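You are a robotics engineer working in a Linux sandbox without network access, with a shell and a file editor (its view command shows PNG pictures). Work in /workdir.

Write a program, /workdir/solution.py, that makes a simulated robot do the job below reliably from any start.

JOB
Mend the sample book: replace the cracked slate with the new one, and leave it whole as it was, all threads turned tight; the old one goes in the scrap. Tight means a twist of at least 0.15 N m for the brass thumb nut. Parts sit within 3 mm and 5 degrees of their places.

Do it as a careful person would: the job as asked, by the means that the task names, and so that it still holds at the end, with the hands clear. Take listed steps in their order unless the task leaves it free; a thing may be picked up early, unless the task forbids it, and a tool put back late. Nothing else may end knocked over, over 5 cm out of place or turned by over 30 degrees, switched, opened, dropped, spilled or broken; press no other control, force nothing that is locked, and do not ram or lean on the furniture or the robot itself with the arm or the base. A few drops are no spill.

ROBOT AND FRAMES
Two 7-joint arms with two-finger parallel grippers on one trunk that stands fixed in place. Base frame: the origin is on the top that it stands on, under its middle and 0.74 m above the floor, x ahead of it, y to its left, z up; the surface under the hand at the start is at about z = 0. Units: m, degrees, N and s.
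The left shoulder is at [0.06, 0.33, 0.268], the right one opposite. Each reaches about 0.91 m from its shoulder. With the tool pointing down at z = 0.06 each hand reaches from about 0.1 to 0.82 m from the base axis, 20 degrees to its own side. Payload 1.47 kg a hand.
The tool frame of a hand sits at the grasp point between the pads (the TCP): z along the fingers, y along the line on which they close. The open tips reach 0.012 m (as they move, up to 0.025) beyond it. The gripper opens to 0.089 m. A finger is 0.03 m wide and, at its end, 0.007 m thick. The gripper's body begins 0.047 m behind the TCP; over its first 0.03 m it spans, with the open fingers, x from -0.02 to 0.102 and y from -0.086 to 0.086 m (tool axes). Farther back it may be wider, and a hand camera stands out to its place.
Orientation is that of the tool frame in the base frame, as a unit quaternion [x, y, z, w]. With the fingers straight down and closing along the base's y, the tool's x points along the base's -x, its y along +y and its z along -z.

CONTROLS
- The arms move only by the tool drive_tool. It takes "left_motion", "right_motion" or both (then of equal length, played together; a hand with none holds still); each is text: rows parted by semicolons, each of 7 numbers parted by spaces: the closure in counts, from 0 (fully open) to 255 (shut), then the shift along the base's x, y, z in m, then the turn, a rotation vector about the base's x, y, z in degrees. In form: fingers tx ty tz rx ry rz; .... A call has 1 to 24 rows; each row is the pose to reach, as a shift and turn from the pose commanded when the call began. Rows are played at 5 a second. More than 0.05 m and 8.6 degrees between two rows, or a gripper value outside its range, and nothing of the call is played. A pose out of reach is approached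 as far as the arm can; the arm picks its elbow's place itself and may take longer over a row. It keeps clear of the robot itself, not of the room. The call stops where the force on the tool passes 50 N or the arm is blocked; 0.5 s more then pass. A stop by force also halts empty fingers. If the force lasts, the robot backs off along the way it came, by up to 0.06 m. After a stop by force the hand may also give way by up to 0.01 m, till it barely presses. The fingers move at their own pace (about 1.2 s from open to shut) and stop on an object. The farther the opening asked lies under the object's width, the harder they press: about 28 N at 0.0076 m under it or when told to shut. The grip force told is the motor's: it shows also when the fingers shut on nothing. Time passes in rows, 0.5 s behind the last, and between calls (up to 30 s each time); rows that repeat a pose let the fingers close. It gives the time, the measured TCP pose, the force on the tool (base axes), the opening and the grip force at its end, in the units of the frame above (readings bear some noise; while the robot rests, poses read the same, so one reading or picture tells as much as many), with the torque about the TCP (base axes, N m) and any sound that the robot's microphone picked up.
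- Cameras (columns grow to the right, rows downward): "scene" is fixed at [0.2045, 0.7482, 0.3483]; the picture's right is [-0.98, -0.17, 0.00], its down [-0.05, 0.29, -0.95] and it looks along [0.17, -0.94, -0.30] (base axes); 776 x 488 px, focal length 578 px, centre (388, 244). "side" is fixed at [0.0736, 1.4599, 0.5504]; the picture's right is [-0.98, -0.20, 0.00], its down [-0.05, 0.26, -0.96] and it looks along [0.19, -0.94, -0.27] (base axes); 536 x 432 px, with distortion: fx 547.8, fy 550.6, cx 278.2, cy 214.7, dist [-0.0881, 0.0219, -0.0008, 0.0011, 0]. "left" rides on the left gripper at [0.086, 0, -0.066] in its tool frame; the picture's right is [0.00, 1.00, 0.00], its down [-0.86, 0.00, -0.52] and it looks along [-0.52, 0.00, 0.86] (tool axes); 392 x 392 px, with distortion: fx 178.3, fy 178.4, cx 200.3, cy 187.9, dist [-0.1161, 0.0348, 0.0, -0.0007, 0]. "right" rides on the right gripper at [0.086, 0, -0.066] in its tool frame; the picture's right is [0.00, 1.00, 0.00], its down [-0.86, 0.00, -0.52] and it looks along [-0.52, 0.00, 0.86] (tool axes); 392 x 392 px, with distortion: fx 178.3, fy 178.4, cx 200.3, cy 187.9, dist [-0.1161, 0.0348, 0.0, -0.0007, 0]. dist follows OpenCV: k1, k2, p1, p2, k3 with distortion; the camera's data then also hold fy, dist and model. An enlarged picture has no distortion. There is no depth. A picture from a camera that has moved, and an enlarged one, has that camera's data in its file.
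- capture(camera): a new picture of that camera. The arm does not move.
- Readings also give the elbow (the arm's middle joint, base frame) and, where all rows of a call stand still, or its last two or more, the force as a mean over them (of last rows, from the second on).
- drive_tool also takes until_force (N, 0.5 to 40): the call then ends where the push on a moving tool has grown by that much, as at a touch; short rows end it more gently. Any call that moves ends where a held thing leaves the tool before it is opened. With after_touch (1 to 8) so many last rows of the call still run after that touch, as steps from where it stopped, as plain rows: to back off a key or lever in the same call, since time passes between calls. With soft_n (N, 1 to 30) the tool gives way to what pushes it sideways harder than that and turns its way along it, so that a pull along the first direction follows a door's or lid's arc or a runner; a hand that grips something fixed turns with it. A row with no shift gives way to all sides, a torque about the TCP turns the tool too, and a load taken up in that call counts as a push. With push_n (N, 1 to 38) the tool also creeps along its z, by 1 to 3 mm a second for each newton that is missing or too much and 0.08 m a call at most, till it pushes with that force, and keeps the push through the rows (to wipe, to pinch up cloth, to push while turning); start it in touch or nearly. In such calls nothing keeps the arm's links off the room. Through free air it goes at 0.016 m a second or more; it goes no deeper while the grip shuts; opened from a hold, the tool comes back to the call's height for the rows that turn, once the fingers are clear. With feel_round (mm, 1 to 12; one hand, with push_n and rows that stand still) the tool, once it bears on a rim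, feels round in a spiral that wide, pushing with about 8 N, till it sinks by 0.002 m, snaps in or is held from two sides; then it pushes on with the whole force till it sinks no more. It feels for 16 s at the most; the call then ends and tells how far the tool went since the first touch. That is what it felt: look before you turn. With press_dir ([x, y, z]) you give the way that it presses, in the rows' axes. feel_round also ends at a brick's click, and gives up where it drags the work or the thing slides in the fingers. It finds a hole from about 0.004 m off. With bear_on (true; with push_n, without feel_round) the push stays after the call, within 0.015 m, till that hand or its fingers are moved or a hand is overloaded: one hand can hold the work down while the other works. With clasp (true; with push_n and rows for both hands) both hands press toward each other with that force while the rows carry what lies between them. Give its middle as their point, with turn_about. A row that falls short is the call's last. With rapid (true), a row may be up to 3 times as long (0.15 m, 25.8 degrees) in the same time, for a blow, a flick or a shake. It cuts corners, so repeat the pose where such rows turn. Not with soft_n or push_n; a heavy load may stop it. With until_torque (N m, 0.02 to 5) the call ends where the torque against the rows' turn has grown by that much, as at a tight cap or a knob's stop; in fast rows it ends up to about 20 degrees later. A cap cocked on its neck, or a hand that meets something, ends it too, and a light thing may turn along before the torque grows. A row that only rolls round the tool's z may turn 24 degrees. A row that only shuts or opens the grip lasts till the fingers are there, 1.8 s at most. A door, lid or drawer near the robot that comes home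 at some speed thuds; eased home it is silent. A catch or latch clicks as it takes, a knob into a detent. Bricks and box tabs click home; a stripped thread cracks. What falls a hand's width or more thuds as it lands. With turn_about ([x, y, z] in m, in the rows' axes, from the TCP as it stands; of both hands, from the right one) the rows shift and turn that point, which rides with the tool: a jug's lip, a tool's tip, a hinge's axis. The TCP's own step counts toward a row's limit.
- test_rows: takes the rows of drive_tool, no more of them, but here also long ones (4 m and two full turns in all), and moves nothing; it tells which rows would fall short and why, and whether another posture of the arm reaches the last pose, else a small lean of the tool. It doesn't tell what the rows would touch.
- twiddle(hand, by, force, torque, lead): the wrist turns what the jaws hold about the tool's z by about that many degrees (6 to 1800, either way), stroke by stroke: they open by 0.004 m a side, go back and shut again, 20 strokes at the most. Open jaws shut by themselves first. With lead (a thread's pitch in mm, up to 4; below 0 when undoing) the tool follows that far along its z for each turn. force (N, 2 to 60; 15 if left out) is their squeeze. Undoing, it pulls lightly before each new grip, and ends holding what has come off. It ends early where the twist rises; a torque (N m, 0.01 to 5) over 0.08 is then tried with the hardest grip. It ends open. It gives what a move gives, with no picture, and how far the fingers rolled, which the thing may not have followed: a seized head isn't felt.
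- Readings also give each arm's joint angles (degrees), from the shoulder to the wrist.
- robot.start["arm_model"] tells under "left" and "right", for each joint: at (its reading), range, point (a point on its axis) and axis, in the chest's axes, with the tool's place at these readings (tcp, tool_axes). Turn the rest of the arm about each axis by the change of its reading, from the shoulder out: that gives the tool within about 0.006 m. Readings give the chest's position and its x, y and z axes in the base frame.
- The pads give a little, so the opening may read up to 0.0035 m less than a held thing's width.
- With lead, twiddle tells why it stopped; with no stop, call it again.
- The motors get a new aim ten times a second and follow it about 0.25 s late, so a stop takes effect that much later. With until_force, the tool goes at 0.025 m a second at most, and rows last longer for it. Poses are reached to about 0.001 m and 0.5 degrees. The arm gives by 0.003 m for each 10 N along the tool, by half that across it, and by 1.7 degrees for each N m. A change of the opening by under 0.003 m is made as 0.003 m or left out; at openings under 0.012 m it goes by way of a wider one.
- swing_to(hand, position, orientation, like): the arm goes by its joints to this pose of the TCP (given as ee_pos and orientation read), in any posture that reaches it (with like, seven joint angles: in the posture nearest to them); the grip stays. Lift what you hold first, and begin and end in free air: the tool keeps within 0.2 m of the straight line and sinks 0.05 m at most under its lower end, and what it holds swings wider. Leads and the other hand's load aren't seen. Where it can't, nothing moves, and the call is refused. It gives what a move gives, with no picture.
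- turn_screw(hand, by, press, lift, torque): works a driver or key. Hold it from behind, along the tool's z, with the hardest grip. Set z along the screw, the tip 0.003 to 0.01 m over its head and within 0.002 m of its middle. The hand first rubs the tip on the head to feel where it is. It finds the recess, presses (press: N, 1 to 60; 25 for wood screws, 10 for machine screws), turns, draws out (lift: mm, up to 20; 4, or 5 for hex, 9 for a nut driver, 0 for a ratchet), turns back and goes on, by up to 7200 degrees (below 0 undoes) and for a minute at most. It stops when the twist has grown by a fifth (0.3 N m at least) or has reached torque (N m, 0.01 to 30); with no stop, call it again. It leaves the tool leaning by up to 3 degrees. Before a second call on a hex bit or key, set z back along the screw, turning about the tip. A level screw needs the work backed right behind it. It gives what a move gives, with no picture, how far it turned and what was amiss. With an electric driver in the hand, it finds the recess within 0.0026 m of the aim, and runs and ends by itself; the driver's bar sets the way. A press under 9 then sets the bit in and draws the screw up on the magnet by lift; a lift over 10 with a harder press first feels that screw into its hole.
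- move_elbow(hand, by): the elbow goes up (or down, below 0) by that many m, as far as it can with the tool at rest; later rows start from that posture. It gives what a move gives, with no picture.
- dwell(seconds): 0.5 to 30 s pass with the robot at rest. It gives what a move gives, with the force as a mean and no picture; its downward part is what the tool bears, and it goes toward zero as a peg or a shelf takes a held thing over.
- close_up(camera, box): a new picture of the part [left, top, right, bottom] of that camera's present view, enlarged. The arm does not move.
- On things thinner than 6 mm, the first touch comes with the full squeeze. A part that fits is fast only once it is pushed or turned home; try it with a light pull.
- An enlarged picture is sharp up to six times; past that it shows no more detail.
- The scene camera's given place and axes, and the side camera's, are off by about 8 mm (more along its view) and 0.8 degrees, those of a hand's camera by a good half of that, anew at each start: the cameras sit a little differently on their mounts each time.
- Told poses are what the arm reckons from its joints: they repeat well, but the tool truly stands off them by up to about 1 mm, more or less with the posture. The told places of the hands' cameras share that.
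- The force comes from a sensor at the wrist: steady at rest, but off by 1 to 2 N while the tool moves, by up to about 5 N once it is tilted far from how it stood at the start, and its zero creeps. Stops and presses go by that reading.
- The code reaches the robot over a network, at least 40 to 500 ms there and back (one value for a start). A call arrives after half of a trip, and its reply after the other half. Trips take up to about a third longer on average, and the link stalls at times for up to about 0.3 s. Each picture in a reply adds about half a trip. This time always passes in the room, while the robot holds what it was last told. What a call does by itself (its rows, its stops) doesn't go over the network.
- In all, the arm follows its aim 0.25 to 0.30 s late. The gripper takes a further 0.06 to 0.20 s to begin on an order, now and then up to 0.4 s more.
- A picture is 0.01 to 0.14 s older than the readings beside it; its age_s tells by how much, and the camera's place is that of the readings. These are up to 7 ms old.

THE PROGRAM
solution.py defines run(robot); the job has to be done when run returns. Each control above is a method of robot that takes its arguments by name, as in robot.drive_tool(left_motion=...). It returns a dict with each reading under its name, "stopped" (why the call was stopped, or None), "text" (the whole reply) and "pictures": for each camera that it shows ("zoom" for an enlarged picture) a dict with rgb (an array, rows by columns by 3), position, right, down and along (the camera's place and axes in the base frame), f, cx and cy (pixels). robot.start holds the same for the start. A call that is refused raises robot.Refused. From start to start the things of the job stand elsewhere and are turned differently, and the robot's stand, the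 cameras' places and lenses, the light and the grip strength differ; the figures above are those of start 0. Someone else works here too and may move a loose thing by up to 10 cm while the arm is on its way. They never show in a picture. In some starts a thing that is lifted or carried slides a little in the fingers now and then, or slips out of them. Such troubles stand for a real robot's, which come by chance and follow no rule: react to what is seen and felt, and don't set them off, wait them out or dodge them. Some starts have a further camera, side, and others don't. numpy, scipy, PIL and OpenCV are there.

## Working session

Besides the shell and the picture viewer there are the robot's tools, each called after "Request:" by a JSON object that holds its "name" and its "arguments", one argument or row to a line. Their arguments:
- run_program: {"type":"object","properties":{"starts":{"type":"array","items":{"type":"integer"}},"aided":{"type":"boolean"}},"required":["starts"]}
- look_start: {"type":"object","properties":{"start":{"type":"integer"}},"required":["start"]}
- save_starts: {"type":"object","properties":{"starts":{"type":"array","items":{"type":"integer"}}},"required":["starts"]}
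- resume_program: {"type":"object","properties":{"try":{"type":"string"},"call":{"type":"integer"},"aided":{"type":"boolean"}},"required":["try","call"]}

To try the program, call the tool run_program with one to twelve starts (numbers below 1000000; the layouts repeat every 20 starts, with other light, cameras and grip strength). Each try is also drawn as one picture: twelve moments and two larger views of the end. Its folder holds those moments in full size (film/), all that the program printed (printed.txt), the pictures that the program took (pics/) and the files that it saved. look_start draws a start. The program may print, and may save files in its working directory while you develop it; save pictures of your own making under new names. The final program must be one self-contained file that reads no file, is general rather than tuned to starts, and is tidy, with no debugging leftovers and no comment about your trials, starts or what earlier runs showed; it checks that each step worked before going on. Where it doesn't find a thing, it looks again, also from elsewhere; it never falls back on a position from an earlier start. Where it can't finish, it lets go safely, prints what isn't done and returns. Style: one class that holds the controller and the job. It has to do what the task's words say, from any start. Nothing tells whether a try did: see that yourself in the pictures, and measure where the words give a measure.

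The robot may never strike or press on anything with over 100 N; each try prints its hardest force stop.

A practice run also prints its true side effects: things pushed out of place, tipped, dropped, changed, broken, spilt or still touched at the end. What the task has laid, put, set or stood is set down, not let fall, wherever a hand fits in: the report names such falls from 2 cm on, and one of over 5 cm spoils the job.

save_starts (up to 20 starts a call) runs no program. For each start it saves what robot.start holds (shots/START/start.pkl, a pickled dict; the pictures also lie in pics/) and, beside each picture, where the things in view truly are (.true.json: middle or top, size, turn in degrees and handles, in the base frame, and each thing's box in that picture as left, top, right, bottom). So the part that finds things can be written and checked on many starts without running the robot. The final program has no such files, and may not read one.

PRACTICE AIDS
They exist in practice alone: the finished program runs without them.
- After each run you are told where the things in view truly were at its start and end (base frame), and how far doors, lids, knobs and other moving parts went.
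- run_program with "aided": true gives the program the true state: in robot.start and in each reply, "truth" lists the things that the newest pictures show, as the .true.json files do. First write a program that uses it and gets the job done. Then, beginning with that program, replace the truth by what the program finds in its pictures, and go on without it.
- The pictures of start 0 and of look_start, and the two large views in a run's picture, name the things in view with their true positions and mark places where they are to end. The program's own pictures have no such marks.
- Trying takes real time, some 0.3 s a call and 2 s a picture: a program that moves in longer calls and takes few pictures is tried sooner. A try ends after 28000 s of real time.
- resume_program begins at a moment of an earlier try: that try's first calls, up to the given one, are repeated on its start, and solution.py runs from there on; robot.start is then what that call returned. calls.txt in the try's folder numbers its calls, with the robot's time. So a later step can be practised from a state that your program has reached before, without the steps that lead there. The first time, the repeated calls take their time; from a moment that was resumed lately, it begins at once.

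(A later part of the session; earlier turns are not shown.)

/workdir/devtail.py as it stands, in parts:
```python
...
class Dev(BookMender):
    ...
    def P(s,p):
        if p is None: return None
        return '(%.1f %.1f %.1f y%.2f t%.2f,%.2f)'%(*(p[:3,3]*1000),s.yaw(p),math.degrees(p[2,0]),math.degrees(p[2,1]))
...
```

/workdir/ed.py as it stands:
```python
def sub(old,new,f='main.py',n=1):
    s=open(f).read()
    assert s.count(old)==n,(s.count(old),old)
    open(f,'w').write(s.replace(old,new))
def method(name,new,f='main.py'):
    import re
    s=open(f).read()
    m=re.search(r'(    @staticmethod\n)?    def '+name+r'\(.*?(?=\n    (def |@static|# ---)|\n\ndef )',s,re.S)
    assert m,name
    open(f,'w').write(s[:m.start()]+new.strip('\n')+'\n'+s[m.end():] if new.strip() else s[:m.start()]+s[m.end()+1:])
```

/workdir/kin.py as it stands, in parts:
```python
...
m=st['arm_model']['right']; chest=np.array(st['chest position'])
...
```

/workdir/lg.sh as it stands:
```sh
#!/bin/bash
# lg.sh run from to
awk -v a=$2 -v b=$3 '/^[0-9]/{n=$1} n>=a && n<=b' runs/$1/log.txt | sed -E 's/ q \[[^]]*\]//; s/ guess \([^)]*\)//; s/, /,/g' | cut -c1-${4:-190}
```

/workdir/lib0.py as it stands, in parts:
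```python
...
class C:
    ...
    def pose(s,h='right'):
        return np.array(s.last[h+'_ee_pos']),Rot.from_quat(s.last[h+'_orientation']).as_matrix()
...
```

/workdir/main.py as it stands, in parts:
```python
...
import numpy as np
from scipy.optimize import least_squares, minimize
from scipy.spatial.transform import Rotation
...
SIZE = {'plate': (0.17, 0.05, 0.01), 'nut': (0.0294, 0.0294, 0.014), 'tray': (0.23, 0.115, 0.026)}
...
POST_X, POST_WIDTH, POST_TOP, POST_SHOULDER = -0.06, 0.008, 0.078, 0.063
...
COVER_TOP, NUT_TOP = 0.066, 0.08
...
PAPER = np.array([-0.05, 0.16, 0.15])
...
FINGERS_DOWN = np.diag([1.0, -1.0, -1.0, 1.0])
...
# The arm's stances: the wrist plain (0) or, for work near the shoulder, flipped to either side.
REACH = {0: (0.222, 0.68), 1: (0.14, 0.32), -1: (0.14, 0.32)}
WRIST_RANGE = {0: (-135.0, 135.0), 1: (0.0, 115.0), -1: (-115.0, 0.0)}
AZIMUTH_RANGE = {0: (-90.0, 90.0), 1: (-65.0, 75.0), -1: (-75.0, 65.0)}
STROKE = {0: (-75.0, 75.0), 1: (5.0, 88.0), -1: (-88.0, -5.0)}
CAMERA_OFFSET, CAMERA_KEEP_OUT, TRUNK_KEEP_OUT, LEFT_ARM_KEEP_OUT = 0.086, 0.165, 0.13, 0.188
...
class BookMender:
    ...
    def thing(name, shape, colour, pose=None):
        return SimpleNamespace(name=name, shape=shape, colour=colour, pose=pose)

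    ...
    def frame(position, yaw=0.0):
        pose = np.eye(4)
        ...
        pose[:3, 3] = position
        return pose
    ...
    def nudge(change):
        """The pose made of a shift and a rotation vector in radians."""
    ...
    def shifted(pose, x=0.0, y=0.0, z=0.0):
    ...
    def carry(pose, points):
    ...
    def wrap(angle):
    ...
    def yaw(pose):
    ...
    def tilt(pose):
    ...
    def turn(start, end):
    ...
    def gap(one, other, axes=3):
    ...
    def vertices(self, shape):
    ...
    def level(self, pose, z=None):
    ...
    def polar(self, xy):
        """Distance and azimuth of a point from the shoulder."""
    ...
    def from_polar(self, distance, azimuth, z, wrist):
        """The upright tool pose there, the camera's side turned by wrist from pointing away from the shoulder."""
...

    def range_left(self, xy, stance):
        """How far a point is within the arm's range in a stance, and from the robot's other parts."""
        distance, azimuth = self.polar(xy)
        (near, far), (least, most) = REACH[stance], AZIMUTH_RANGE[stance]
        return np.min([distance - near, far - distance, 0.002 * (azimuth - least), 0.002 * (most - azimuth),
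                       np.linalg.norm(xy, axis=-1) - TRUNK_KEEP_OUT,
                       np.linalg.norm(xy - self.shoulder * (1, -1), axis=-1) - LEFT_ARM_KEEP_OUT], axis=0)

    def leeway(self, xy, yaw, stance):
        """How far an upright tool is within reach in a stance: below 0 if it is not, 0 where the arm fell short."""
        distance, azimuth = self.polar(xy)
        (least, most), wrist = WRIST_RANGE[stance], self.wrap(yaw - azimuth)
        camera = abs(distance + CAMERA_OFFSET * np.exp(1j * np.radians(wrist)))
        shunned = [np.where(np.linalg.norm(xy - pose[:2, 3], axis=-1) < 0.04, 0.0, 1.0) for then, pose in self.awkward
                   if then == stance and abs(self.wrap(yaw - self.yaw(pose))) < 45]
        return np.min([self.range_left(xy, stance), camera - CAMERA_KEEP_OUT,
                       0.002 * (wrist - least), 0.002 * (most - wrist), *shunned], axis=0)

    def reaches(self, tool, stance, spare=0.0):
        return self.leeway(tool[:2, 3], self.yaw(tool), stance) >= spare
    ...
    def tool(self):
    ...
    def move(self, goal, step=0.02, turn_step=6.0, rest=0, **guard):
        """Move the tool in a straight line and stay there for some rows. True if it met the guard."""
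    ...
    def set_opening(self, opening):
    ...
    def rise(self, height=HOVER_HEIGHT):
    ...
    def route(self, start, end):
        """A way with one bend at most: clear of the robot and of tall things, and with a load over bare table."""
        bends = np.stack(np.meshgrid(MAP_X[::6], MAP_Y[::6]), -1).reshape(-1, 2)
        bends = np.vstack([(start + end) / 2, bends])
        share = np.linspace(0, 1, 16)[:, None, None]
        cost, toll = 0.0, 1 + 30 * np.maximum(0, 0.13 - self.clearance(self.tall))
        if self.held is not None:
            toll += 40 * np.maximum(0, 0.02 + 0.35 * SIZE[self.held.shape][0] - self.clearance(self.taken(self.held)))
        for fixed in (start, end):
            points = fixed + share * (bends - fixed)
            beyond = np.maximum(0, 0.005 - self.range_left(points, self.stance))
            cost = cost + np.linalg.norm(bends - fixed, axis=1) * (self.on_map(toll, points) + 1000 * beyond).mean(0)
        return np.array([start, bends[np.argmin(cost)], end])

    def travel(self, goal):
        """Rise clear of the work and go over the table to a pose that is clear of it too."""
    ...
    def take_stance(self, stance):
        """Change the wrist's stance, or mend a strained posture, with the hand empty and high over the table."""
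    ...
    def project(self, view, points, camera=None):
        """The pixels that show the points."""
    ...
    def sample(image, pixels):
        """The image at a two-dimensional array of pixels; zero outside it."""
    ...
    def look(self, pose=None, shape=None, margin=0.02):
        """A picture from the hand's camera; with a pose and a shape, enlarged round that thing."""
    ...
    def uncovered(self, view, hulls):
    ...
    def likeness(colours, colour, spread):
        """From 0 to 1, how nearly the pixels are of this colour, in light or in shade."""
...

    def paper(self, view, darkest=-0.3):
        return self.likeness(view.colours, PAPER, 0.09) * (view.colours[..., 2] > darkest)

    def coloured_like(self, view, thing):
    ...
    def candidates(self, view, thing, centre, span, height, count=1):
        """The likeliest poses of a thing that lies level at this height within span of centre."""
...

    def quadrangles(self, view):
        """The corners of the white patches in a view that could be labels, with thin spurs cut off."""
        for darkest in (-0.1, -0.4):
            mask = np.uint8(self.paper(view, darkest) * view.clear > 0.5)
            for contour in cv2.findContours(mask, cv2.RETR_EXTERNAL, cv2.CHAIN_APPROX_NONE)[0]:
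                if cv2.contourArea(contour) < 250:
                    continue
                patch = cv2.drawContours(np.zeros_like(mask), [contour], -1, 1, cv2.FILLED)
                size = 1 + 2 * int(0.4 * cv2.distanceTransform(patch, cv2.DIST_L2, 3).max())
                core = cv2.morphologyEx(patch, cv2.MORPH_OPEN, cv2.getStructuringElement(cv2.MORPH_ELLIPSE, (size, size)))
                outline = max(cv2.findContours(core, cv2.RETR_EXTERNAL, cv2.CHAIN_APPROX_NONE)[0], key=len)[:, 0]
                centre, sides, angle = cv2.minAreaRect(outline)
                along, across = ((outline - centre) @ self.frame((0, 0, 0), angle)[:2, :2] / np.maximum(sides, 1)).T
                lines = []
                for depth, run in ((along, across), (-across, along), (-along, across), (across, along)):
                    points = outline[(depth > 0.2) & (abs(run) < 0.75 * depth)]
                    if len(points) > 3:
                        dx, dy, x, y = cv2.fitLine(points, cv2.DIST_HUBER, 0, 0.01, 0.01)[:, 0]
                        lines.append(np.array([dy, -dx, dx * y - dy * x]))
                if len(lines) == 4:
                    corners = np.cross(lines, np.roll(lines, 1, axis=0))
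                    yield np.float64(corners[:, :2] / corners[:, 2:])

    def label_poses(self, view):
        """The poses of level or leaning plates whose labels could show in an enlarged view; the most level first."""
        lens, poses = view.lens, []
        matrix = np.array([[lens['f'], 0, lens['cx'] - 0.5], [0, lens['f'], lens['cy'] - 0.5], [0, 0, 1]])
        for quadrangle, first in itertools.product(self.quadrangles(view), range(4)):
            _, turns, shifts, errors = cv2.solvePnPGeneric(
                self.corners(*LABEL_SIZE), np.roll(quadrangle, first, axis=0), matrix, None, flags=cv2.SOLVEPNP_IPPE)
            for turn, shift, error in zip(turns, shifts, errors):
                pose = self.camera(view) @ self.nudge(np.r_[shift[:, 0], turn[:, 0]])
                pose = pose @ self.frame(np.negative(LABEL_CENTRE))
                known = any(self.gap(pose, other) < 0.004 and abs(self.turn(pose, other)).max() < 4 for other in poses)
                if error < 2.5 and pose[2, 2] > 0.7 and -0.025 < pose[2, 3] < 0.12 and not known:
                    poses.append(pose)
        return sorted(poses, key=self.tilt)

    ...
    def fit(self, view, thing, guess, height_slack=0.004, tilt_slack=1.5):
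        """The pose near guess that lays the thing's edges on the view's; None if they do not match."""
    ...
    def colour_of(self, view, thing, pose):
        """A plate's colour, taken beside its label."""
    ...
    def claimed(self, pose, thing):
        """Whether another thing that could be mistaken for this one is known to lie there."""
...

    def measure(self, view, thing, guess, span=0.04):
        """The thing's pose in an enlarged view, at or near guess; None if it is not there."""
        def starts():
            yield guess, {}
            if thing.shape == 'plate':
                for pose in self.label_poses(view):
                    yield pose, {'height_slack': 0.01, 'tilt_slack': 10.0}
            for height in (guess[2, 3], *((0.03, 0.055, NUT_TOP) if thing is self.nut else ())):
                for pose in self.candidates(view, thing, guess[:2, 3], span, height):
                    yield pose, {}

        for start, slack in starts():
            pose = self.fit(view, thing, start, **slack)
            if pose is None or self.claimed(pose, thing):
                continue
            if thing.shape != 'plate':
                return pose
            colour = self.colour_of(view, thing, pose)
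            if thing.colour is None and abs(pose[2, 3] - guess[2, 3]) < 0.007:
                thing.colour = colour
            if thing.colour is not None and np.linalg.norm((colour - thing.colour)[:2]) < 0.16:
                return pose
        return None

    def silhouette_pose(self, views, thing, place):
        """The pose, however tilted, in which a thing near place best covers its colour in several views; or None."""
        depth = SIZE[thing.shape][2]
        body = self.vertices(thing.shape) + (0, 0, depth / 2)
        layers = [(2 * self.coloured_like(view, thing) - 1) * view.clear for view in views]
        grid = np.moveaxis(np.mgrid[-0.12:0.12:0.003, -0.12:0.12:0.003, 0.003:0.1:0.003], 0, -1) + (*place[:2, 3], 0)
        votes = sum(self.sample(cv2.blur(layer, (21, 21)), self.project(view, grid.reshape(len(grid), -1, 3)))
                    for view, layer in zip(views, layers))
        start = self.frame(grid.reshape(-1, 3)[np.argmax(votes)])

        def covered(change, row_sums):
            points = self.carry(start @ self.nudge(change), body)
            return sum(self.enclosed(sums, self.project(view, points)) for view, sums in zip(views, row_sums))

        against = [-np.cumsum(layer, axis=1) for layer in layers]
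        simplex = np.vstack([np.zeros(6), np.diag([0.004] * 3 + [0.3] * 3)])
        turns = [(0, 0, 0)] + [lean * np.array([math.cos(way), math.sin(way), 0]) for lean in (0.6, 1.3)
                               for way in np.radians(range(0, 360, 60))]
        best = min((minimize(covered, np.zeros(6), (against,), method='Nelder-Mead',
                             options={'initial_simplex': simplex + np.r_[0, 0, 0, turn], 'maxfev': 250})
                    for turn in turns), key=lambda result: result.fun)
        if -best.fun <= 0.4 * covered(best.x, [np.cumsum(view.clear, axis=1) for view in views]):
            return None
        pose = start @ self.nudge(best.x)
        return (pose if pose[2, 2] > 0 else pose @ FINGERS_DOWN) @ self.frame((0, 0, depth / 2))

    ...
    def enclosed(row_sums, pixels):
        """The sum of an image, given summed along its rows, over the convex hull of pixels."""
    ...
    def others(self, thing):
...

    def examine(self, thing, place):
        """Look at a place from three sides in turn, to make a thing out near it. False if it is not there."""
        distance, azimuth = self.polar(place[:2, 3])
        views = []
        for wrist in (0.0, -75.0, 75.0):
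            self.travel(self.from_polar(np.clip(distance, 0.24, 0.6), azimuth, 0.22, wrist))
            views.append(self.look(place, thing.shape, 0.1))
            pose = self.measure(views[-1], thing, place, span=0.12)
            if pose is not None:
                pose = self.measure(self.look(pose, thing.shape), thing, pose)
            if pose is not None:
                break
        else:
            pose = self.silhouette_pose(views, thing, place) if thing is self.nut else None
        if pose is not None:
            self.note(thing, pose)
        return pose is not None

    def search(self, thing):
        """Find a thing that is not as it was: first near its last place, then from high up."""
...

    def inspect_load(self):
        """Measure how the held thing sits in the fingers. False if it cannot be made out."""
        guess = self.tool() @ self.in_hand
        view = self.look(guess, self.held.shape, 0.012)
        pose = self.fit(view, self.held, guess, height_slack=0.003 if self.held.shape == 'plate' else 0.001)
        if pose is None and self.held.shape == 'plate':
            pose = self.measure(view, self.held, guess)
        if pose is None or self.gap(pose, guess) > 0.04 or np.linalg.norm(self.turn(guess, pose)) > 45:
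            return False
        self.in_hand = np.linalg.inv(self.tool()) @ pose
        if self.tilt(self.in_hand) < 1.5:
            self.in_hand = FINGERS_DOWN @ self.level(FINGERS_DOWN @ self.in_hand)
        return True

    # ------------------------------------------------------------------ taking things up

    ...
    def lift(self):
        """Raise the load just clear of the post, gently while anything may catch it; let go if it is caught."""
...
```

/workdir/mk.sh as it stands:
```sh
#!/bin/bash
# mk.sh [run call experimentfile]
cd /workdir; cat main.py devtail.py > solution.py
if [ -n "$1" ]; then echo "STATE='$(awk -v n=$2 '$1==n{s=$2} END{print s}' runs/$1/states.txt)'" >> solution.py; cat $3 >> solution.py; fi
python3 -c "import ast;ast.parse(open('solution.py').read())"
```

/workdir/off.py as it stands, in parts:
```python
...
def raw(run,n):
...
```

View /workdir/v/a.png

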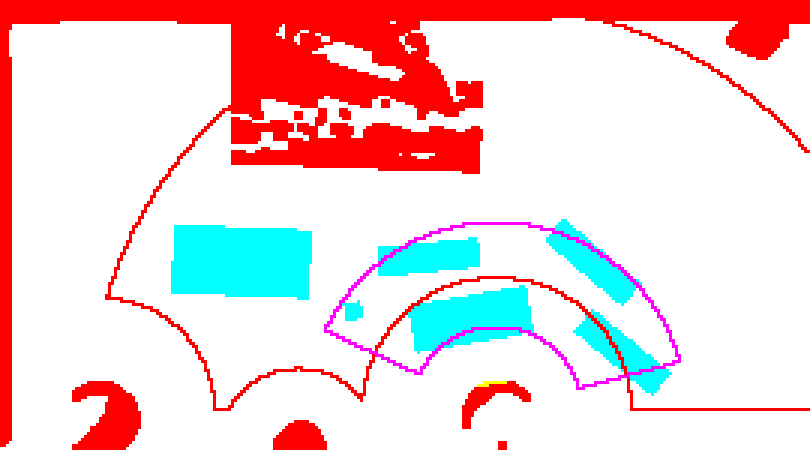

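```bash
cd /workdir && python3 -c "
import kin; print(kin.m['range'])"; tail -3 runs/024_start18/states.txt | cut -c1-10; cat > x1.py <<'E'
def experiment(d):
    d.held=None
    print('stance',d.stance,d.P(d.aim))
    d.set_opening(0.066); d.rise(0.16)
    def test(poses):
        rows=['%d %.5f %.5f %.5f %.3f %.3f %.3f'%(d.closure,*(p[:3,3]-d.aim[:3,3]),*d.turn(d.aim,p)) for p in poses]
        r=d.robot.test_rows(right_motion=';'.join(rows)); return r['text'].replace('\n',' ')[:260]
    for st in(-1,1):
        d.take_stance(st)
        d.travel(d.from_polar(0.22,0,0.15,50*st))
        for az in(-45,0,35,55):
            for w in(10,60,110):
                for z in(0.025,0.15):
                    poses=[d.from_polar(0.25,az*s,0.15,st*(50+(w-50)*s)) for s in(0.33,0.66,1)]+[d.from_polar(r,az,z,st*w) for r in np.arange(0.25,0.66,0.025)]
                    print(st,az,w,z,test(poses))
E
./mk.sh 024_start18 211 x1.py
```

```text
[[-175.0, 175.0], [-116.0, 118.0], [-175.0, 175.0], [-3.0, 181.0], [-175.0, 175.0], [-95.0, 178.0], [-175.0, 175.0]]
212 eJzt3A
212 eJzt3A
212 eJzt3A
```

Request:
{"name": "resume_program", "arguments": {
  "try": "024_start18",
  "call": 204
}}

```text
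start 18: the program crashed; ended at 356 s after 0 calls; force stops 0; side effects: none; picture: runs/025_start18/film.png
truly, at the start (base frame, m): sample book back middle [0.217, -0.287, 0.039], turned -81.0 degrees; cork sample middle [0.217, -0.287, 0.021], turned -81.0 degrees; brick sample middle [0.217, -0.287, 0.031], turned -81.0 degrees; new slate middle [0.323, -0.214, 0.005], turned -85.0 degrees; oak sample middle [0.217, -0.287, 0.051], turned -81.0 degrees; sample book cover middle [0.216, -0.287, 0.061], turned -81.0 degrees; brass thumb nut middle [0.207, -0.228, 0.073], turned -81.0 degrees; cracked slate middle [0.217, -0.287, 0.041], turned -81.0 degrees; scrap top [0.318, 0.097, 0.004], turned -93.0 degrees; sample book leaflet middle [0.567, -0.097, 0.133], turned -92.0 degrees; scrap tray middle [0.318, 0.097, 0.013], turned -93.0 degrees
truly, at the end (base frame, m): sample book back middle [0.216, -0.287, 0.039], turned -80.0 degrees; cork sample middle [0.216, -0.287, 0.021], turned -80.0 degrees; brick sample middle [0.216, -0.287, 0.031], turned -80.0 degrees; new slate middle [0.323, -0.214, 0.005], turned -85.0 degrees; oak sample middle [0.16, -0.54, 0.005], turned -130.0 degrees; sample book cover middle [0.31, -0.49, 0.005], turned -130.0 degrees; brass thumb nut middle [0.229, -0.091, 0.007], turned -12.0 degrees; cracked slate middle [0.216, -0.287, 0.041], turned -80.0 degrees; scrap top [0.318, 0.097, 0.004], turned -93.0 degrees
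Traceback (most recent call last):
  File "solution.py", line 1506, in run
    d=Dev(robot,STATE)
  File "solution.py", line 1448, in __init__
    else: super().__init__(robot)
          ~~~~~~~~~~~~~~~~^^^^^^^
  File "solution.py", line 65, in __init__
    self.lens = robot.start['pictures']['right']
                ~~~~~~~~~~~~~~~~~~~~~~~^^^^^^^^^
KeyError: 'right'
```

```bash
cd /workdir && cut -d' ' -f1 runs/024_start18/states.txt | uniq | tail -5; ./lg.sh 024_start18 200 208 150; cat > mk.sh <<'E'
#!/bin/bash
# mk.sh [run call experimentfile]
cd /workdir; cat main.py devtail.py > solution.py
if [ -n "$1" ]; then awk -v n=$2 '$1<=n{k=$1} END{print "state at",k}' runs/$1/states.txt; echo "STATE='$(awk -v n=$2 '$1<=n{s=$2} END{print s}' runs/$1/states.txt)'" >> solution.py; cat $3 >> solution.py; fi
python3 -c "import ast;ast.parse(open('solution.py').read())"
E
```

```text
196
203
205
206
212
200 351s lay_down<lay_aside (159.5 -540.1 25.9 y-129.95 t-0.20,0.16) F [0.3,-0.6,-0.3] M [0.08,0.03,0.0] w49.9 {'stopped': "stopped in row 10 (right h
201 353s set_opening<let_go (159.5 -540.1 25.7 y-129.95 t-0.26,0.01) F [0.2,-0.5,-0.1] M [0.08,0.03,0.0] w65.9 
202 354s let_go<lay_down (159.2 -540.0 50.6 y-129.95 t-0.26,0.01) F [0.3,-0.5,0.0] M [0.06,0.05,0.0] w65.9 
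203 356s rise<let_go (159.0 -540.4 139.3 y-129.95 t-0.21,-0.10) F [0.3,-0.6,-0.4] M [0.08,0.03,0.0] w65.9 
204 PIC locate<step
   fit 21 sample (160.1 -539.9 9.0 y-129.76 t-0.19,0.01) truth [0.16,-0.54,0.005] -130.0 0
   NOTE sample (160.1 -539.9 10.0 y-129.76 t-0.00,0.00) moved 0.6
205 359s travel<locate (214.9 -287.6 139.2 y-80.02 t0.19,-0.31) F [0.2,-0.6,-0.1] M [0.09,0.02,0.01] w65.9 
206 PIC locate<<lambda>
   fit 22 sample (215.5 -287.1 46.1 y-80.14 t0.07,-0.01) truth [0.16,-0.54,0.005] -130.0 0
   NOTE sample (215.5 -287.1 46.0 y-80.14 t-0.00,0.00) moved 0.2
207 PIC locate<step
   fit 23 cracked slate (215.4 -287.2 46.2 y-80.14 t0.01,-0.09) truth [0.216,-0.287,0.041] -80.0 0
   NOTE cracked slate (215.4 -287.2 46.0 y-80.14 t-0.00,0.00) moved 0.1
   GRIP cracked slate (-1,'(0.0 0.0 14.5 y-0.00 t0.00,0.00)',0.066)
208 361s lower_open_hand<pick (215.8 -287.0 85.1 y-80.18 t0.10,-0.24) F [0.2,-0.6,0.0] M [0.08,0.01,0.02] w65.9 
```

```bash
cd /workdir && ./mk.sh 024_start18 205 x1.py
```

```text
state at 205
```

Request:
{"name": "resume_program", "arguments": {
  "try": "024_start18",
  "call": 205
}}

```text
start 18: the program ran to its end; ended at 387 s after 54 calls; force stops 0; side effects: none; picture: runs/026_start18/film.png
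truly, at the start (base frame, m): sample book back middle [0.217, -0.287, 0.039], turned -81.0 degrees; cork sample middle [0.217, -0.287, 0.021], turned -81.0 degrees; brick sample middle [0.217, -0.287, 0.031], turned -81.0 degrees; new slate middle [0.323, -0.214, 0.005], turned -85.0 degrees; oak sample middle [0.217, -0.287, 0.051], turned -81.0 degrees; sample book cover middle [0.216, -0.287, 0.061], turned -81.0 degrees; brass thumb nut middle [0.207, -0.228, 0.073], turned -81.0 degrees; cracked slate middle [0.217, -0.287, 0.041], turned -81.0 degrees; scrap top [0.318, 0.097, 0.004], turned -93.0 degrees; sample book leaflet middle [0.567, -0.097, 0.133], turned -92.0 degrees; scrap tray middle [0.318, 0.097, 0.013], turned -93.0 degrees
truly, at the end (base frame, m): sample book back middle [0.216, -0.287, 0.039], turned -80.0 degrees; cork sample middle [0.216, -0.287, 0.021], turned -80.0 degrees; brick sample middle [0.216, -0.287, 0.031], turned -80.0 degrees; new slate middle [0.323, -0.214, 0.005], turned -85.0 degrees; oak sample middle [0.16, -0.54, 0.005], turned -130.0 degrees; sample book cover middle [0.31, -0.49, 0.005], turned -130.0 degrees; brass thumb nut middle [0.229, -0.091, 0.007], turned -12.0 degrees; cracked slate middle [0.216, -0.287, 0.041], turned -80.0 degrees; scrap top [0.318, 0.097, 0.004], turned -93.0 degrees; sample book leaflet middle [0.567, -0.097, 0.133], turned -92.0 degrees
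egrees; another posture of the arm reaches the last pose)
1 0 110 0.15 right hand would fall short: row 17, 18, 19, 20 (row 17: joint 6 at its end (1 is at the shoulder); short by 0.013 m and 0.0 degrees; another posture of the arm reaches the last pose)
1 35 10 0.025 right hand would fall short: row 18, 19, 20 (row 18: the arm is stretched; short by 0.025 m and 0.0 degrees; another posture of the arm reaches the last pose)
1 35 10 0.15 right hand would fall short: row 17, 18, 19, 20 (row 17: joint 6 at its end (1 is at the shoulder); short by 0.013 m and 0.0 degrees; another posture of the arm reaches the last pose)
1 35 60 0.025 right hand would fall short: row 18, 19, 20 (row 18: the arm is stretched; short by 0.026 m and 0.0 degrees; another posture of the arm reaches the last pose)
1 35 60 0.15 right hand would fall short: row 17, 18, 19, 20 (row 17: joint 6 at its end (1 is at the shoulder); short by 0.014 m and 0.0 degrees; another posture of the arm reaches the last pose)
1 35 110 0.025 right hand would fall short: row 18, 19, 20 (row 18: the arm is stretched; short by 0.026 m and 0.0 degrees; another posture of the arm reaches the last pose)
1 35 110 0.15 right hand would fall short: row 17, 18, 19, 20 (row 17: joint 6 at its end (1 is at the shoulder); short by 0.013 m and 0.0 degrees; another posture of the arm reaches the last pose)
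1 55 10 0.025 right hand would fall short: row 18, 19, 20 (row 18: the arm is stretched; short by 0.025 m and 0.0 degrees; another posture of the arm reaches the last pose)
1 55 10 0.15 right hand would fall short: row 17, 18, 19, 20 (row 17: joint 6 at its end (1 is at the shoulder); short by 0.013 m and 0.0 degrees; another posture of the arm reaches the last pose)
1 55 60 0.025 right hand would fall short: row 18, 19, 20 (row 18: the arm is stretched; short by 0.026 m and 0.0 degrees; another posture of the arm reaches the last pose)
1 55 60 0.15 right hand would fall short: row 17, 18, 19, 20 (row 17: joint 6 at its end (1 is at the shoulder); short by 0.013 m and 0.0 degrees; another posture of the arm reaches the last pose)
1 55 110 0.025 right hand would fall short: row 18, 19, 20 (row 18: the arm is stretched; short by 0.026 m and 0.0 degrees; another posture of the arm reaches the last pose)
1 55 110 0.15 right hand would fall short: row 17, 18, 19, 20 (row 17: joint 6 at its end (1 is at the shoulder); short by 0.013 m and 0.0 degrees; another posture of the arm reaches the last pose)
calls 211 time 381.9
```

```bash
cd /workdir && sed -E 's/right hand would fall short: //; s/\(1 is at the shoulder\)//; s/; another posture.*//; s/ and [0-9.]* degrees//; s/row ([0-9]+)(, [0-9]+)* \(/\1 (/' runs/026_start18/printed.txt | head -27 | cut -c1-120
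```

```text
stance -1 (215.5 -287.3 140.0 y-80.12 t0.00,0.00)
-1 -45 10 0.025 18 (row 18: the arm is stretched; short by 0.024 m
-1 -45 10 0.15 17 (row 17: joint 6 at its end ; short by 0.012 m
-1 -45 60 0.025 18 (row 18: the arm is stretched; short by 0.024 m
-1 -45 60 0.15 17 (row 17: joint 6 at its end ; short by 0.012 m
-1 -45 110 0.025 18 (row 18: the arm is stretched; short by 0.025 m
-1 -45 110 0.15 17 (row 17: joint 6 at its end ; short by 0.013 m
-1 0 10 0.025 18 (row 18: the arm is stretched; short by 0.024 m
-1 0 10 0.15 17 (row 17: joint 6 at its end ; short by 0.013 m
-1 0 60 0.025 18 (row 18: the arm is stretched; short by 0.024 m
-1 0 60 0.15 17 (row 17: joint 6 at its end ; short by 0.013 m
-1 0 110 0.025 18 (row 18: the arm is stretched; short by 0.025 m
-1 0 110 0.15 17 (row 17: joint 6 at its end ; short by 0.013 m
-1 35 10 0.025 14 (row 14: joint 1 at its end ; short by 0.005 m
-1 35 10 0.15 14 (row 14: joint 1, 6 at its end ; short by 0.012 m
-1 35 60 0.025 15 (row 15: joint 1 at its end ; short by 0.027 m
-1 35 60 0.15 14 (row 14: joint 1, 6 at its end ; short by 0.012 m
-1 35 110 0.025 14 (row 14: joint 1 at its end ; short by 0.005 m
-1 35 110 0.15 14 (row 14: joint 1 at its end ; short by 0.013 m
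-1 55 10 0.025 9 (row 9: joint 1 at its end ; short by 0.019 m
-1 55 10 0.15 10 (row 10: joint 1 at its end ; short by 0.025 m
-1 55 60 0.025 9 (row 9: joint 1 at its end ; short by 0.019 m
-1 55 60 0.15 10 (row 10: joint 1 at its end ; short by 0.025 m
-1 55 110 0.025 9 (row 9: joint 1 at its end ; short by 0.021 m
-1 55 110 0.15 10 (row 10: joint 1 at its end ; short by 0.024 m
1 -45 10 0.025 12 (row 12: joint 1 at its end ; short by 0.017 m
1 -45 10 0.15 12 (row 12: joint 1 at its end ; short by 0.016 m
```

```bash
cd /workdir && sed -E 's/right hand would fall short: //; s/\(1 is at the shoulder\)//; s/; another posture.*//; s/ and [0-9.]* degrees//; s/row ([0-9]+)(, [0-9]+)* \(/\1 (/' runs/026_start18/printed.txt | sed -n '28,37p' | cut -c1-120; grep -o "q \[[^]]*\]" runs/024_start18/log.txt | sed -n '140,190p' | tr '\n' ' '; grep -n "q \[" runs/024_start18/log.txt | sed -n '140,190p' | awk '{print $4,$5,$6,$7}' | tr '\n' ' '
```

```text
1 -45 60 0.025 12 (row 12: joint 1 at its end ; short by 0.017 m
1 -45 60 0.15 12 (row 12: joint 1 at its end ; short by 0.016 m
1 -45 110 0.025 12 (row 12: joint 1 at its end ; short by 0.016 m
1 -45 110 0.15 12 (row 12: joint 1 at its end ; short by 0.016 m
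1 0 10 0.025 18 (row 18: the arm is stretched; short by 0.025 m
1 0 10 0.15 17 (row 17: joint 6 at its end ; short by 0.013 m
1 0 60 0.025 18 (row 18: the arm is stretched; short by 0.026 m
1 0 60 0.15 17 (row 17: joint 6 at its end ; short by 0.014 m
1 0 110 0.025 18 (row 18: the arm is stretched; short by 0.025 m
1 0 110 0.15 17 (row 17: joint 6 at its end ; short by 0.013 m
q [73, -18, -31, 156, 166, -40, -82] q [96, -25, -47, 157, 153, -43, -138] q [96, -25, -47, 157, 153, -43, -138] q [72, -17, -30, 156, 167, -40, -74] q [72, -17, -30, 156, 167, -40, -74] q [74, -18, -32, 156, 166, -40, -82] q [96, -26, -47, 158, 152, -44, -137] q [96, -27, -46, 157, 153, -46, -137] q [94, -28, -44, 156, 154, -48, -137] q [170, -12, -107, 132, 164, -46, -116] q [176, -23, -109, 136, 147, -42, -99] q [176, -35, -105, 140, 127, -44, -79] q [175, -40, -104, 141, 120, -46, -72] q [175, -40, -104, 141, 120, -46, -72] q [171, -39, -98, 140, 124, -49, -76] q [158, -39, -81, 134, 135, -62, -85] q [160, -49, -78, 137, 128, -68, -111] q [85, -43, -44, 159, 146, -59, -31] q [85, -43, -45, 159, 146, -59, -31] q [88, -38, -50, 162, 142, -52, -29] q [90, -33, -54, 164, 140, -45, -28] q [90, -34, -54, 164, 140, -45, -28] q [89, -34, -53, 164, 140, -45, -28] q [87, -40, -48, 162, 143, -54, -30] q [74, -33, -88, 135, 137, -55, -34] q [82, -35, -98, 138, 131, -48, -30] q [89, -36, -105, 140, 125, -44, -25] q [91, -36, -108, 140, 123, -43, -23] q [91, -36, -108, 140, 123, -43, -23] q [86, -36, -102, 139, 127, -46, -27] q [71, -35, -83, 134, 139, -59, -36] q [79, -38, -42, 158, 150, -56, -38] q [82, -31, -48, 162, 148, -46, -38] q [84, -26, -52, 163, 147, -39, -38] q [84, -26, -52, 163, 147, -39, -38] q [84, -26, -52, 163, 147, -39, -38] q [80, -35, -45, 160, 149, -50, -38] q [33, -51, -71, 151, 126, -65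, -48] q [37, -48, -80, 154, 120, -57, -44] q [42, -46, -88, 156, 113, -52, -40] q [44, -46, -91, 156, 111, -50, -38] q [44, -46, -91, 156, 111, -50, -38] q [39, -47, -84, 155, 116, -54, -42] q [30, -52, -66, 149, 130, -68, -50] q [74, -36, -39, 158, 153, -54, -42] q [77, -27, -46, 162, 150, -41, -42] q [80, -21, -50, 163, 150, -34, -43] q [80, -21, -50, 163, 150, -34, -43] q [80, -21, -50, 163, 150, -34, -43] q [75, -32, -42, 160, 151, -48, -42] (206.0 -228.6 100.2 y-43.18 (205.9 -228.0 100.5 y30.13 (205.9 -228.0 100.5 y30.16 (206.6 -228.9 100.4 y-53.08 (206.3 -229.1 100.4 y-53.08 (206.6 -228.6 101.3 y-43.18 (206.6 -228.1 101.8 y29.91 (206.2 -228.8 109.9 y29.66 (206.2 -229.0 117.6 y29.66 (229.7 -90.1 117.4 y9.87 (229.1 -90.9 71.5 y9.87 (230.2 -90.2 38.9 y9.87 (229.8 -90.5 27.1 y9.87 (229.8 -90.6 27.0 y9.87 (230.0 -90.3 52.5 y9.87 (229.5 -90.0 140.3 y9.87 (227.4 -91.4 139.6 y45.13 (216.3 -287.0 139.8 y-80.51 (216.4 -286.9 139.8 y-80.51 (215.7 -287.6 105.5 y-80.10 (215.8 -287.4 80.6 y-80.10 (215.7 -287.4 80.8 y-80.10 (215.4 -287.6 82.9 y-80.10 (215.4 -287.6 115.6 y-80.10 (309.8 -490.2 115.5 y-129.84 (310.0 -489.7 68.4 y-129.95 (310.1 -490.2 36.4 y-129.95 (309.9 -490.3 24.9 y-129.95 (309.9 -490.4 24.8 y-129.95 (309.8 -490.7 50.3 y-129.95 (309.6 -490.2 140.5 y-129.95 (215.0 -287.0 139.9 y-80.02 (215.2 -287.6 95.3 y-80.18 (215.4 -287.2 71.4 y-80.18 (215.3 -287.2 71.3 y-80.18 (215.2 -287.2 72.3 y-80.18 (215.1 -287.4 115.3 y-80.18 (159.7 -540.2 116.1 y-129.95 (159.7 -540.2 69.4 y-129.95 (159.7 -540.1 36.1 y-129.95 (159.5 -540.1 25.9 y-129.95 (159.5 -540.1 25.7 y-129.95 (159.2 -540.0 50.6 y-129.95 (159.0 -540.4 139.3 y-129.95 (214.9 -287.6 139.2 y-80.02 (215.8 -287.0 85.1 y-80.18 (215.4 -287.3 60.2 y-80.18 (215.5 -287.3 60.3 y-80.18 (215.1 -287.4 61.5 y-80.18 (215.0 -287.6 114.4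 y-80.18 
```

```bash
cd /workdir && cat > e.py <<'E'
from ed import *
sub('''REACH = {0: (0.222, 0.68), 1: (0.14, 0.32), -1: (0.14, 0.32)}''','''REACH = {0: (0.222, 0.68), 1: (0.14, 0.46), -1: (0.14, 0.46)}''')
sub('''AZIMUTH_RANGE = {0: (-90.0, 90.0), 1: (-65.0, 75.0), -1: (-75.0, 65.0)}
''','')
method('range_left','''
    def range_left(self, xy, stance):
        """How far a point is within the arm's range in a stance, and from the robot's other parts."""
        distance, azimuth = self.polar(xy)
        near, far = REACH[stance]
        far = far - 0.006 * np.maximum(0, -stance * azimuth - 28)
        return np.min([distance - near, far - distance, 0.002 * ((75 if stance else 90) - abs(azimuth)),
                       np.linalg.norm(xy, axis=-1) - TRUNK_KEEP_OUT,
                       np.linalg.norm(xy - self.shoulder * (1, -1), axis=-1) - LEFT_ARM_KEEP_OUT], axis=0)
''')
method('leeway','''
    def leeway(self, xy, yaw, stance):
        """How far an upright tool is within reach in a stance: below 0 if it is not, 0 where the arm fell short."""
        (least, most), wrist = WRIST_RANGE[stance], self.wrap(yaw - self.polar(xy)[1])
        camera = xy + CAMERA_OFFSET * self.frame((0, 0, 0), yaw)[:2, 0]
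        posts = ((self.shoulder, CAMERA_KEEP_OUT), (self.shoulder * (1, -1), CAMERA_KEEP_OUT), (0, TRUNK_KEEP_OUT - 0.03))
        shunned = [np.where(np.linalg.norm(xy - pose[:2, 3], axis=-1) < 0.04, 0.0, 1.0) for then, pose in self.awkward
                   if then == stance and abs(self.wrap(yaw - self.yaw(pose))) < 45]
        return np.min([self.range_left(xy, stance), 0.002 * (wrist - least), 0.002 * (most - wrist), *shunned,
                       *(np.linalg.norm(camera - centre, axis=-1) - radius for centre, radius in posts)], axis=0)
''')
sub('''        if self.held is not None:
            return self.lift()
        if self.closure == 255:''','''        if self.strained and self.aim[2, 3] > POST_TOP + 0.03:
            inward = self.shoulder + (0.35, 0.0) - self.aim[:2, 3]
            self.move(self.shifted(self.aim, *0.04 * inward / np.linalg.norm(inward)))
        if self.held is not None:
            return self.lift()
        if self.closure == 255:''')
E
python3 e.py; cat > t1.py <<'E'
from off import *
import os
for r in sorted(os.listdir('runs')):
    if r[:3] in('022','024'):
        d=raw(r,9999)
        oak=[t for t in d['things'] if t.name=='sample' and t.colour is not None]
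        print(r,'table',d['table_colour'].round(2),[t.colour.round(2) for t in oak])
E
python3 t1.py; grep -h "RECOVER" -B3 -A30 runs/024_start13/log.txt | grep "NOTE\|RECOVER\|SILH" | cut -c1-120
```

```text
022_start0 table [ 0.06 -0.21  4.98] []
022_start1 table [ 0.1  -0.2   4.87] []
022_start10 table [ 0.12 -0.28  4.95] []
022_start12 table [ 0.09 -0.26  4.91] []
022_start14 table [ 0.09 -0.23  4.91] []
022_start15 table [ 0.09 -0.21  4.85] []
022_start18 table [ 0.09 -0.23  4.75] [array([ 0.19, -0.2 , -0.01], dtype=float32)]
022_start2 table [ 0.05 -0.17  4.87] []
022_start3 table [ 0.12 -0.28  4.84] []
022_start4 table [ 0.1  -0.22  4.86] [array([ 0.2 , -0.23, -0.09], dtype=float32), array([ 0.53, -0.03, -0.73], dtype=float32)]
022_start6 table [-0.   -0.18  5.01] []
022_start9 table [ 0.13 -0.27  5.06] [array([ 0.2 , -0.23, -0.17], dtype=float32)]
024_start11 table [ 0.12 -0.22  4.92] []
024_start13 table [ 0.11 -0.28  4.89] []
024_start16 table [ 0.13 -0.26  4.86] []
024_start17 table [ 0.06 -0.17  4.97] []
024_start18 table [ 0.09 -0.23  4.75] [array([ 0.19, -0.19, -0.03], dtype=float32)]
024_start19 table [ 0.14 -0.25  4.88] []
024_start5 table [ 0.06 -0.24  4.87] []
024_start7 table [ 0.11 -0.25  4.84] []
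024_start8 table [ 0.13 -0.26  4.96] []
024_start9 table [ 0.13 -0.27  5.06] []
   RECOVER None
   NOTE thumb nut (236.1 -121.6 14.0 y-0.00 t-0.00,0.00) moved 23.5
   NOTE thumb nut (236.0 -121.4 14.0 y-0.00 t-0.00,0.00) moved 0.2
   NOTE cover (356.7 -183.2 66.0 y-77.98 t-0.00,0.00) moved 0.4
   NOTE cover (356.8 -183.2 66.0 y-77.98 t-0.00,0.00) moved 0.1
   RECOVER None
   NOTE sample (291.0 -440.7 10.0 y-99.26 t-0.00,0.00) moved 6.1
   RECOVER None
   NOTE sample (264.2 -173.8 17.9 y-79.02 t-4.50,-1.82) moved 3.6
   NOTE new slate (357.3 -184.0 46.0 y-78.20 t-0.00,0.00) moved 0.2
   NOTE thumb nut (344.0 -124.3 80.2 y-83.97 t-0.00,0.00) moved 0.2
   RECOVER None
```

```bash
cd /workdir && grep -h -B8 "RECOVER" runs/024_start17/log.txt | grep "in hand\|fit" | cut -c1-200; grep -h "in hand" runs/02[24]_*/log.txt | awk '{print $3,$4,$5,$6,$7,$8}' | sed 's/[()yt]//g; s/,/ /' | awk '{ if ($1!="True" || ($2*$2>9) || ($4<-16.5) || ($6*$6+$7*$7>0)) print}' | head -30
```

```text
   in hand False (0.5 0.0 -14.8 y-179.79 t-0.01,-0.26)
   fit 73 thumb nut (204.8 41.7 80.5 y68.35 t-0.00,-0.00) guess (205.6 42.1 80.0 y68.35 t0.00,0.00) truth [0.205, 0.041, 0.073] 19.0 0
False -0.4 -0.0 -14.6 -0.26 -0.00 -0.26
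True 52.5 -1.5 -15.8 179.44 0.00 0.00
False 0.3 -0.3 -14.2 -179.96 0.16 0.00
False 0.3 -0.4 -14.4 179.92 -0.08 -0.24
False 0.0 0.7 -14.8 -179.89 0.24 0.09
False 0.8 0.0 -14.9 179.71 0.39 0.13
False 0.6 0.1 -14.1 -179.99 0.13 0.19
False 0.6 0.1 -14.1 -179.99 0.13 0.19
False 0.8 -0.3 -14.7 -179.85 0.15 0.18
False 0.8 -0.3 -14.7 -179.85 0.15 0.18
False 0.8 0.2 -14.5 -179.89 -0.09 0.07
False 0.8 0.2 -14.5 -179.89 -0.09 0.07
False 0.3 0.1 -14.1 -179.86 -0.01 0.16
False 0.3 0.1 -14.1 -179.86 -0.01 0.16
False 0.2 -0.2 -14.4 179.72 0.07 0.09
False 0.2 -0.2 -14.4 179.72 0.07 0.09
False 0.4 -0.3 -14.1 -179.87 -0.16 -0.01
False 0.4 -0.3 -14.1 -179.87 -0.16 -0.01
False 0.6 0.2 -13.8 179.78 -0.32 -0.03
False 0.6 0.2 -13.8 179.78 -0.32 -0.03
False -0.0 0.3 -14.8 -179.77 -0.19 0.31
False -0.0 0.3 -14.8 -179.77 -0.19 0.31
False 0.2 0.0 -14.1 -179.75 -0.32 -0.03
False 0.2 0.0 -14.1 -179.75 -0.32 -0.03
False 0.4 -0.2 -14.6 179.75 0.00 0.00
False 0.4 -0.2 -14.6 179.75 0.00 0.00
False 0.3 0.2 -14.3 180.00 0.13 0.34
False 0.3 0.2 -14.3 180.00 0.13 0.34
False 0.2 -0.2 -14.4 179.72 -0.09 0.07
False 0.2 -0.2 -14.4 179.72 -0.09 0.07
```

```bash
cd /workdir && grep -c "in hand False" runs/02[24]_*/log.txt | tr '\n' ' '; echo; for r in 024_start17; do grep -n "in hand False" -B6 runs/$r/log.txt | grep "PIC\|fit\|in hand" | cut -c1-160 | head -30; done
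```

```text
runs/022_start0/log.txt:0 runs/022_start1/log.txt:0 runs/022_start10/log.txt:0 runs/022_start12/log.txt:1 runs/022_start14/log.txt:0 runs/022_start15/log.txt:0 runs/022_start18/log.txt:0 runs/022_start2/log.txt:0 runs/022_start3/log.txt:0 runs/022_start4/log.txt:28 runs/022_start6/log.txt:0 runs/022_start9/log.txt:0 runs/024_start11/log.txt:0 runs/024_start13/log.txt:0 runs/024_start16/log.txt:0 runs/024_start17/log.txt:2 runs/024_start18/log.txt:0 runs/024_start19/log.txt:0 runs/024_start5/log.txt:0 runs/024_start7/log.txt:0 runs/024_start8/log.txt:0 runs/024_start9/log.txt:1 
243-   fit 33 new slate None guess (189.2 -15.7 100.0 y-105.31 t-0.03,-0.10) truth [0.174, -0.072, 0.095] -105.0 0
244-   fit 34 new slate None guess (172.5 -76.7 100.3 y74.54 t10.01,-0.32) truth [0.174, -0.072, 0.095] -105.0 0
245-   fit 35 new slate None guess (176.7 -61.5 103.1 y-105.46 t-10.01,0.32) truth [0.174, -0.072, 0.095] -105.0 0
246-   fit 36 new slate None guess (189.0 -18.3 23.7 y74.27 t33.99,2.05) truth [0.174, -0.072, 0.095] -105.0 0
247-   fit 37 new slate None guess (192.5 -5.9 33.2 y-105.73 t-33.99,-2.05) truth [0.174, -0.072, 0.095] -105.0 0
248-   fit 38 new slate None guess (179.2 -53.7 100.0 y-108.00 t0.00,0.00) truth [0.174, -0.072, 0.095] -105.0 0
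249:   in hand False (0.5 0.0 -14.8 y-179.79 t-0.01,-0.26)
252-185 PIC inspect_load<inspect_load
253-   fit 39 new slate None guess (300.0 -269.8 99.9 y-100.09 t0.04,0.15) truth [0.29, -0.327, 0.095] -100.0 0
254-   fit 40 new slate None guess (300.0 -269.8 99.9 y-100.09 t0.04,0.15) truth [0.29, -0.327, 0.095] -100.0 0
255-   fit 41 new slate None guess (291.5 -316.5 102.8 y-100.22 t-9.95,0.15) truth [0.29, -0.327, 0.095] -100.0 0
256-   fit 42 new slate None guess (288.7 -332.1 100.0 y79.78 t9.95,-0.15) truth [0.29, -0.327, 0.095] -100.0 0
257-   fit 43 new slate None guess (292.0 -307.8 99.9 y-100.00 t0.00,0.00) truth [0.29, -0.327, 0.095] -100.0 0
258:   in hand False (0.5 0.0 -14.8 y-179.79 t-0.01,-0.26)
```

```bash
cd /workdir && cat > e.py <<'E'
from ed import *
method('quadrangles','')
method('label_poses','')
sub('''from scipy.optimize import least_squares, minimize''','''from scipy import ndimage
from scipy.optimize import least_squares, minimize''')
sub('''return SimpleNamespace(name=name, shape=shape, colour=colour, pose=pose)''','''return SimpleNamespace(name=name, shape=shape, colour=colour, pose=pose, inverted=False)''')
sub('''    def paper(self, view, darkest=-0.3):
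        return self.likeness(view.colours, PAPER, 0.09) * (view.colours[..., 2] > darkest)''','''    def paper(self, view):
        return self.likeness(view.colours, PAPER, 0.09) * (view.colours[..., 2] > -0.3)''')
method('measure','''
    def measure(self, view, thing, guess, span=0.04):
        """The pose, in an enlarged view, of a thing that lies about level at or near guess; None if there is none."""
        def starts():
            yield guess
            for height in (guess[2, 3], *((0.03, 0.055, NUT_TOP) if thing is self.nut else ())):
                for pose in self.candidates(view, thing, guess[:2, 3], span, height):
                    yield from (pose, pose @ self.frame((0, 0, 0), 180))

        for start in starts():
            pose = self.fit(view, thing, start)
            if pose is None or self.claimed(pose, thing):
                continue
            if thing.shape != 'plate':
                return pose
            colour = self.colour_of(view, thing, pose)
            if thing.colour is None and abs(pose[2, 3] - guess[2, 3]) < 0.007:
                thing.colour = colour
            if thing.colour is not None and np.linalg.norm((colour - thing.colour)[:2]) < 0.16:
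                return pose
        return None
''')
method('silhouette_pose','''
    def evidence(self, view, thing):
        """For each pixel 1 if it shows the thing's colour, 0 if that cannot be told, and else -1."""
        alike = [self.carry(other.pose, self.vertices(other.shape))
                 for other in self.others(thing) if other.colour is thing.colour]
        own, label = self.coloured_like(view, thing), self.paper(view) * (thing.shape == 'plate')
        return (own - (1 - own) * (1 - label)) * view.clear * self.uncovered(view, alike)

    def silhouette_pose(self, views, thing, place):
        """The pose, however tilted, in which a thing near place best covers its colour in several views; or None."""
        depth = SIZE[thing.shape][2]
        body = self.vertices(thing.shape) + (0, 0, depth / 2)
        layers = [self.evidence(view, thing) for view in views]
        grid = np.moveaxis(np.mgrid[-0.2:0.2:0.003, -0.2:0.2:0.003, 0.002:0.11:0.003], 0, -1) + (*place[:2, 3], 0)
        votes = sum(self.sample(layer, self.project(view, grid.reshape(len(grid), -1, 3)))
                    for view, layer in zip(views, layers))
        blobs, count = ndimage.label(votes.reshape(grid.shape[:3]) > 1.5)
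        if not count:
            return None
        blob = grid[blobs == np.argmax(np.bincount(blobs[blobs > 0]))]
        along = np.linalg.svd(blob - blob.mean(0), full_matrices=False)[2][0]
        start = self.frame(blob.mean(0), math.degrees(math.atan2(along[1], along[0])))

        def covered(change, row_sums):
            points = self.carry(start @ self.nudge(change), body)
            return sum(self.enclosed(sums, self.project(view, points)) for view, sums in zip(views, row_sums))

        def settle(change):
            simplex = change + np.vstack([np.zeros(6), np.diag([0.005] * 3 + [0.2] * 3)])
            return minimize(covered, change, (against,), method='Nelder-Mead',
                            options={'initial_simplex': simplex, 'maxfev': 300})

        against = [-np.cumsum(layer, axis=1) for layer in layers]
        leans = [(0, 0)] + [(lean * math.cos(way), lean * math.sin(way)) for lean in (0.6, 1.3)
                            for way in np.radians(range(0, 360, 60))]
        best = settle(min((settle(np.r_[0, 0, 0, lean, 0]) for lean in leans), key=lambda result: result.fun).x)
        if -best.fun <= 0.4 * covered(best.x, [np.cumsum(view.clear, axis=1) for view in views]):
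            return None
        pose = start @ self.nudge(best.x)
        return (pose if pose[2, 2] > 0 else pose @ FINGERS_DOWN) @ self.frame((0, 0, depth / 2))

    def by_label(self, views, plate, pose):
        """A plate's pose with its x axis set the way that its label tells, and whether it shows no label."""
        strips = [[(x + dx, y, 0) for dx in np.linspace(-0.004, 0.004, 5) for y in np.linspace(-0.008, 0.008, 5)]
                  for x in (-0.035, -0.015, 0.0, 0.015, 0.035)]
        contrast = []
        for view in views:
            pixels = self.project(view, self.carry(pose, strips))
            difference = np.linalg.norm(self.sample(view.colours, pixels) - self.colour_of(view, plate, pose), axis=-1)
            contrast.append(np.quantile(difference * self.sample(view.clear, pixels), 0.7, axis=1))
        behind, *middle, ahead = np.median(contrast, axis=0)
        return pose @ self.frame((0, 0, 0), 180 * (behind > ahead)), np.median(middle) < 0.25
''')
method('note','''
    def note(self, thing, pose, inverted=False):
        """Remember a thing's measured pose; gives how far that is from the one before."""
        moved, thing.inverted = self.gap(pose, thing.pose, axes=2), inverted
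        if thing is self.top or thing is self.tray:
            thing.pose = self.level(pose, thing.pose[2, 3])
        elif self.tilt(pose) < 2.5:
            resting = SIZE[thing.shape][2]
            thing.pose = self.level(pose, resting if pose[2, 3] < resting + 0.0025 else None)
        else:
            thing.pose = pose
        return moved
''')
method('examine','''
    def examine(self, thing, place):
        """Look at a place from three sides in turn, to make a thing out near it. False if it is not there."""
        distance, azimuth = self.polar(place[:2, 3])
        views = []
        for wrist in (0.0, -75.0, 75.0):
            self.travel(self.from_polar(np.clip(distance, 0.24, 0.6), azimuth, 0.22, wrist))
            views.append(self.look(place, thing.shape, 0.1))
            pose = self.measure(views[-1], thing, place, span=0.12)
            if pose is not None:
                pose = self.measure(self.look(pose, thing.shape), thing, pose)
            if pose is not None:
                self.note(thing, pose)
                return True
        pose = None if thing is self.top or thing is self.tray else self.silhouette_pose(views, thing, place)
        if pose is not None:
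            self.note(thing, *((pose,) if thing is self.nut else self.by_label(views, thing, pose)))
        return pose is not None
''')
method('inspect_load','''
    def inspect_load(self):
        """Measure how the held thing sits in the fingers, in which it may have slid. False if it cannot be made out."""
        guess = self.tool() @ self.in_hand
        view = self.look(guess, self.held.shape, 0.012)
        for slide in sorted(np.arange(-7, 8) * 0.06 * SIZE[self.held.shape][0], key=abs):
            start = self.tool() @ self.frame((slide, 0, 0)) @ self.in_hand
            pose = self.fit(view, self.held, start, height_slack=0.003 if self.held.shape == 'plate' else 0.001)
            if pose is not None and self.gap(pose, start) < 0.015:
                self.in_hand = np.linalg.inv(self.tool()) @ pose
                if self.tilt(self.in_hand) < 1.5:
                    self.in_hand = FINGERS_DOWN @ self.level(FINGERS_DOWN @ self.in_hand)
                return True
        return False
''')
E
python3 e.py; ls runs/024_start17/pics | head -5; grep -n "close_up\|capture" runs/024_start17/calls.txt | sed -n '28,36p' | cut -c1-100; sed -n '240,243p' runs/024_start17/log.txt | cut -c1-80
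```

```text
000_left.json
000_left.png
000_right.json
000_right.png
000_scene.json
169:169 300.2 s close_up
171:171 305.2 s close_up
181:181 323.3 s close_up
183:183 325.6 s close_up
185:185 330.1 s close_up
193:193 345.6 s close_up
196:196 351.6 s close_up
197:197 352.1 s close_up
207:207 369.7 s close_up
182 325s travel<line_up (189.0 -16.2 114.8 y74.47 t0.02,0.16) F [-0.2, 0.0, -2.7
183 PIC inspect_load<inspect_load
   fit 32 new slate None guess (189.2 -15.7 100.0 y-105.31 t-0.03,-0.10) truth [
   fit 33 new slate None guess (189.2 -15.7 100.0 y-105.31 t-0.03,-0.10) truth [
```

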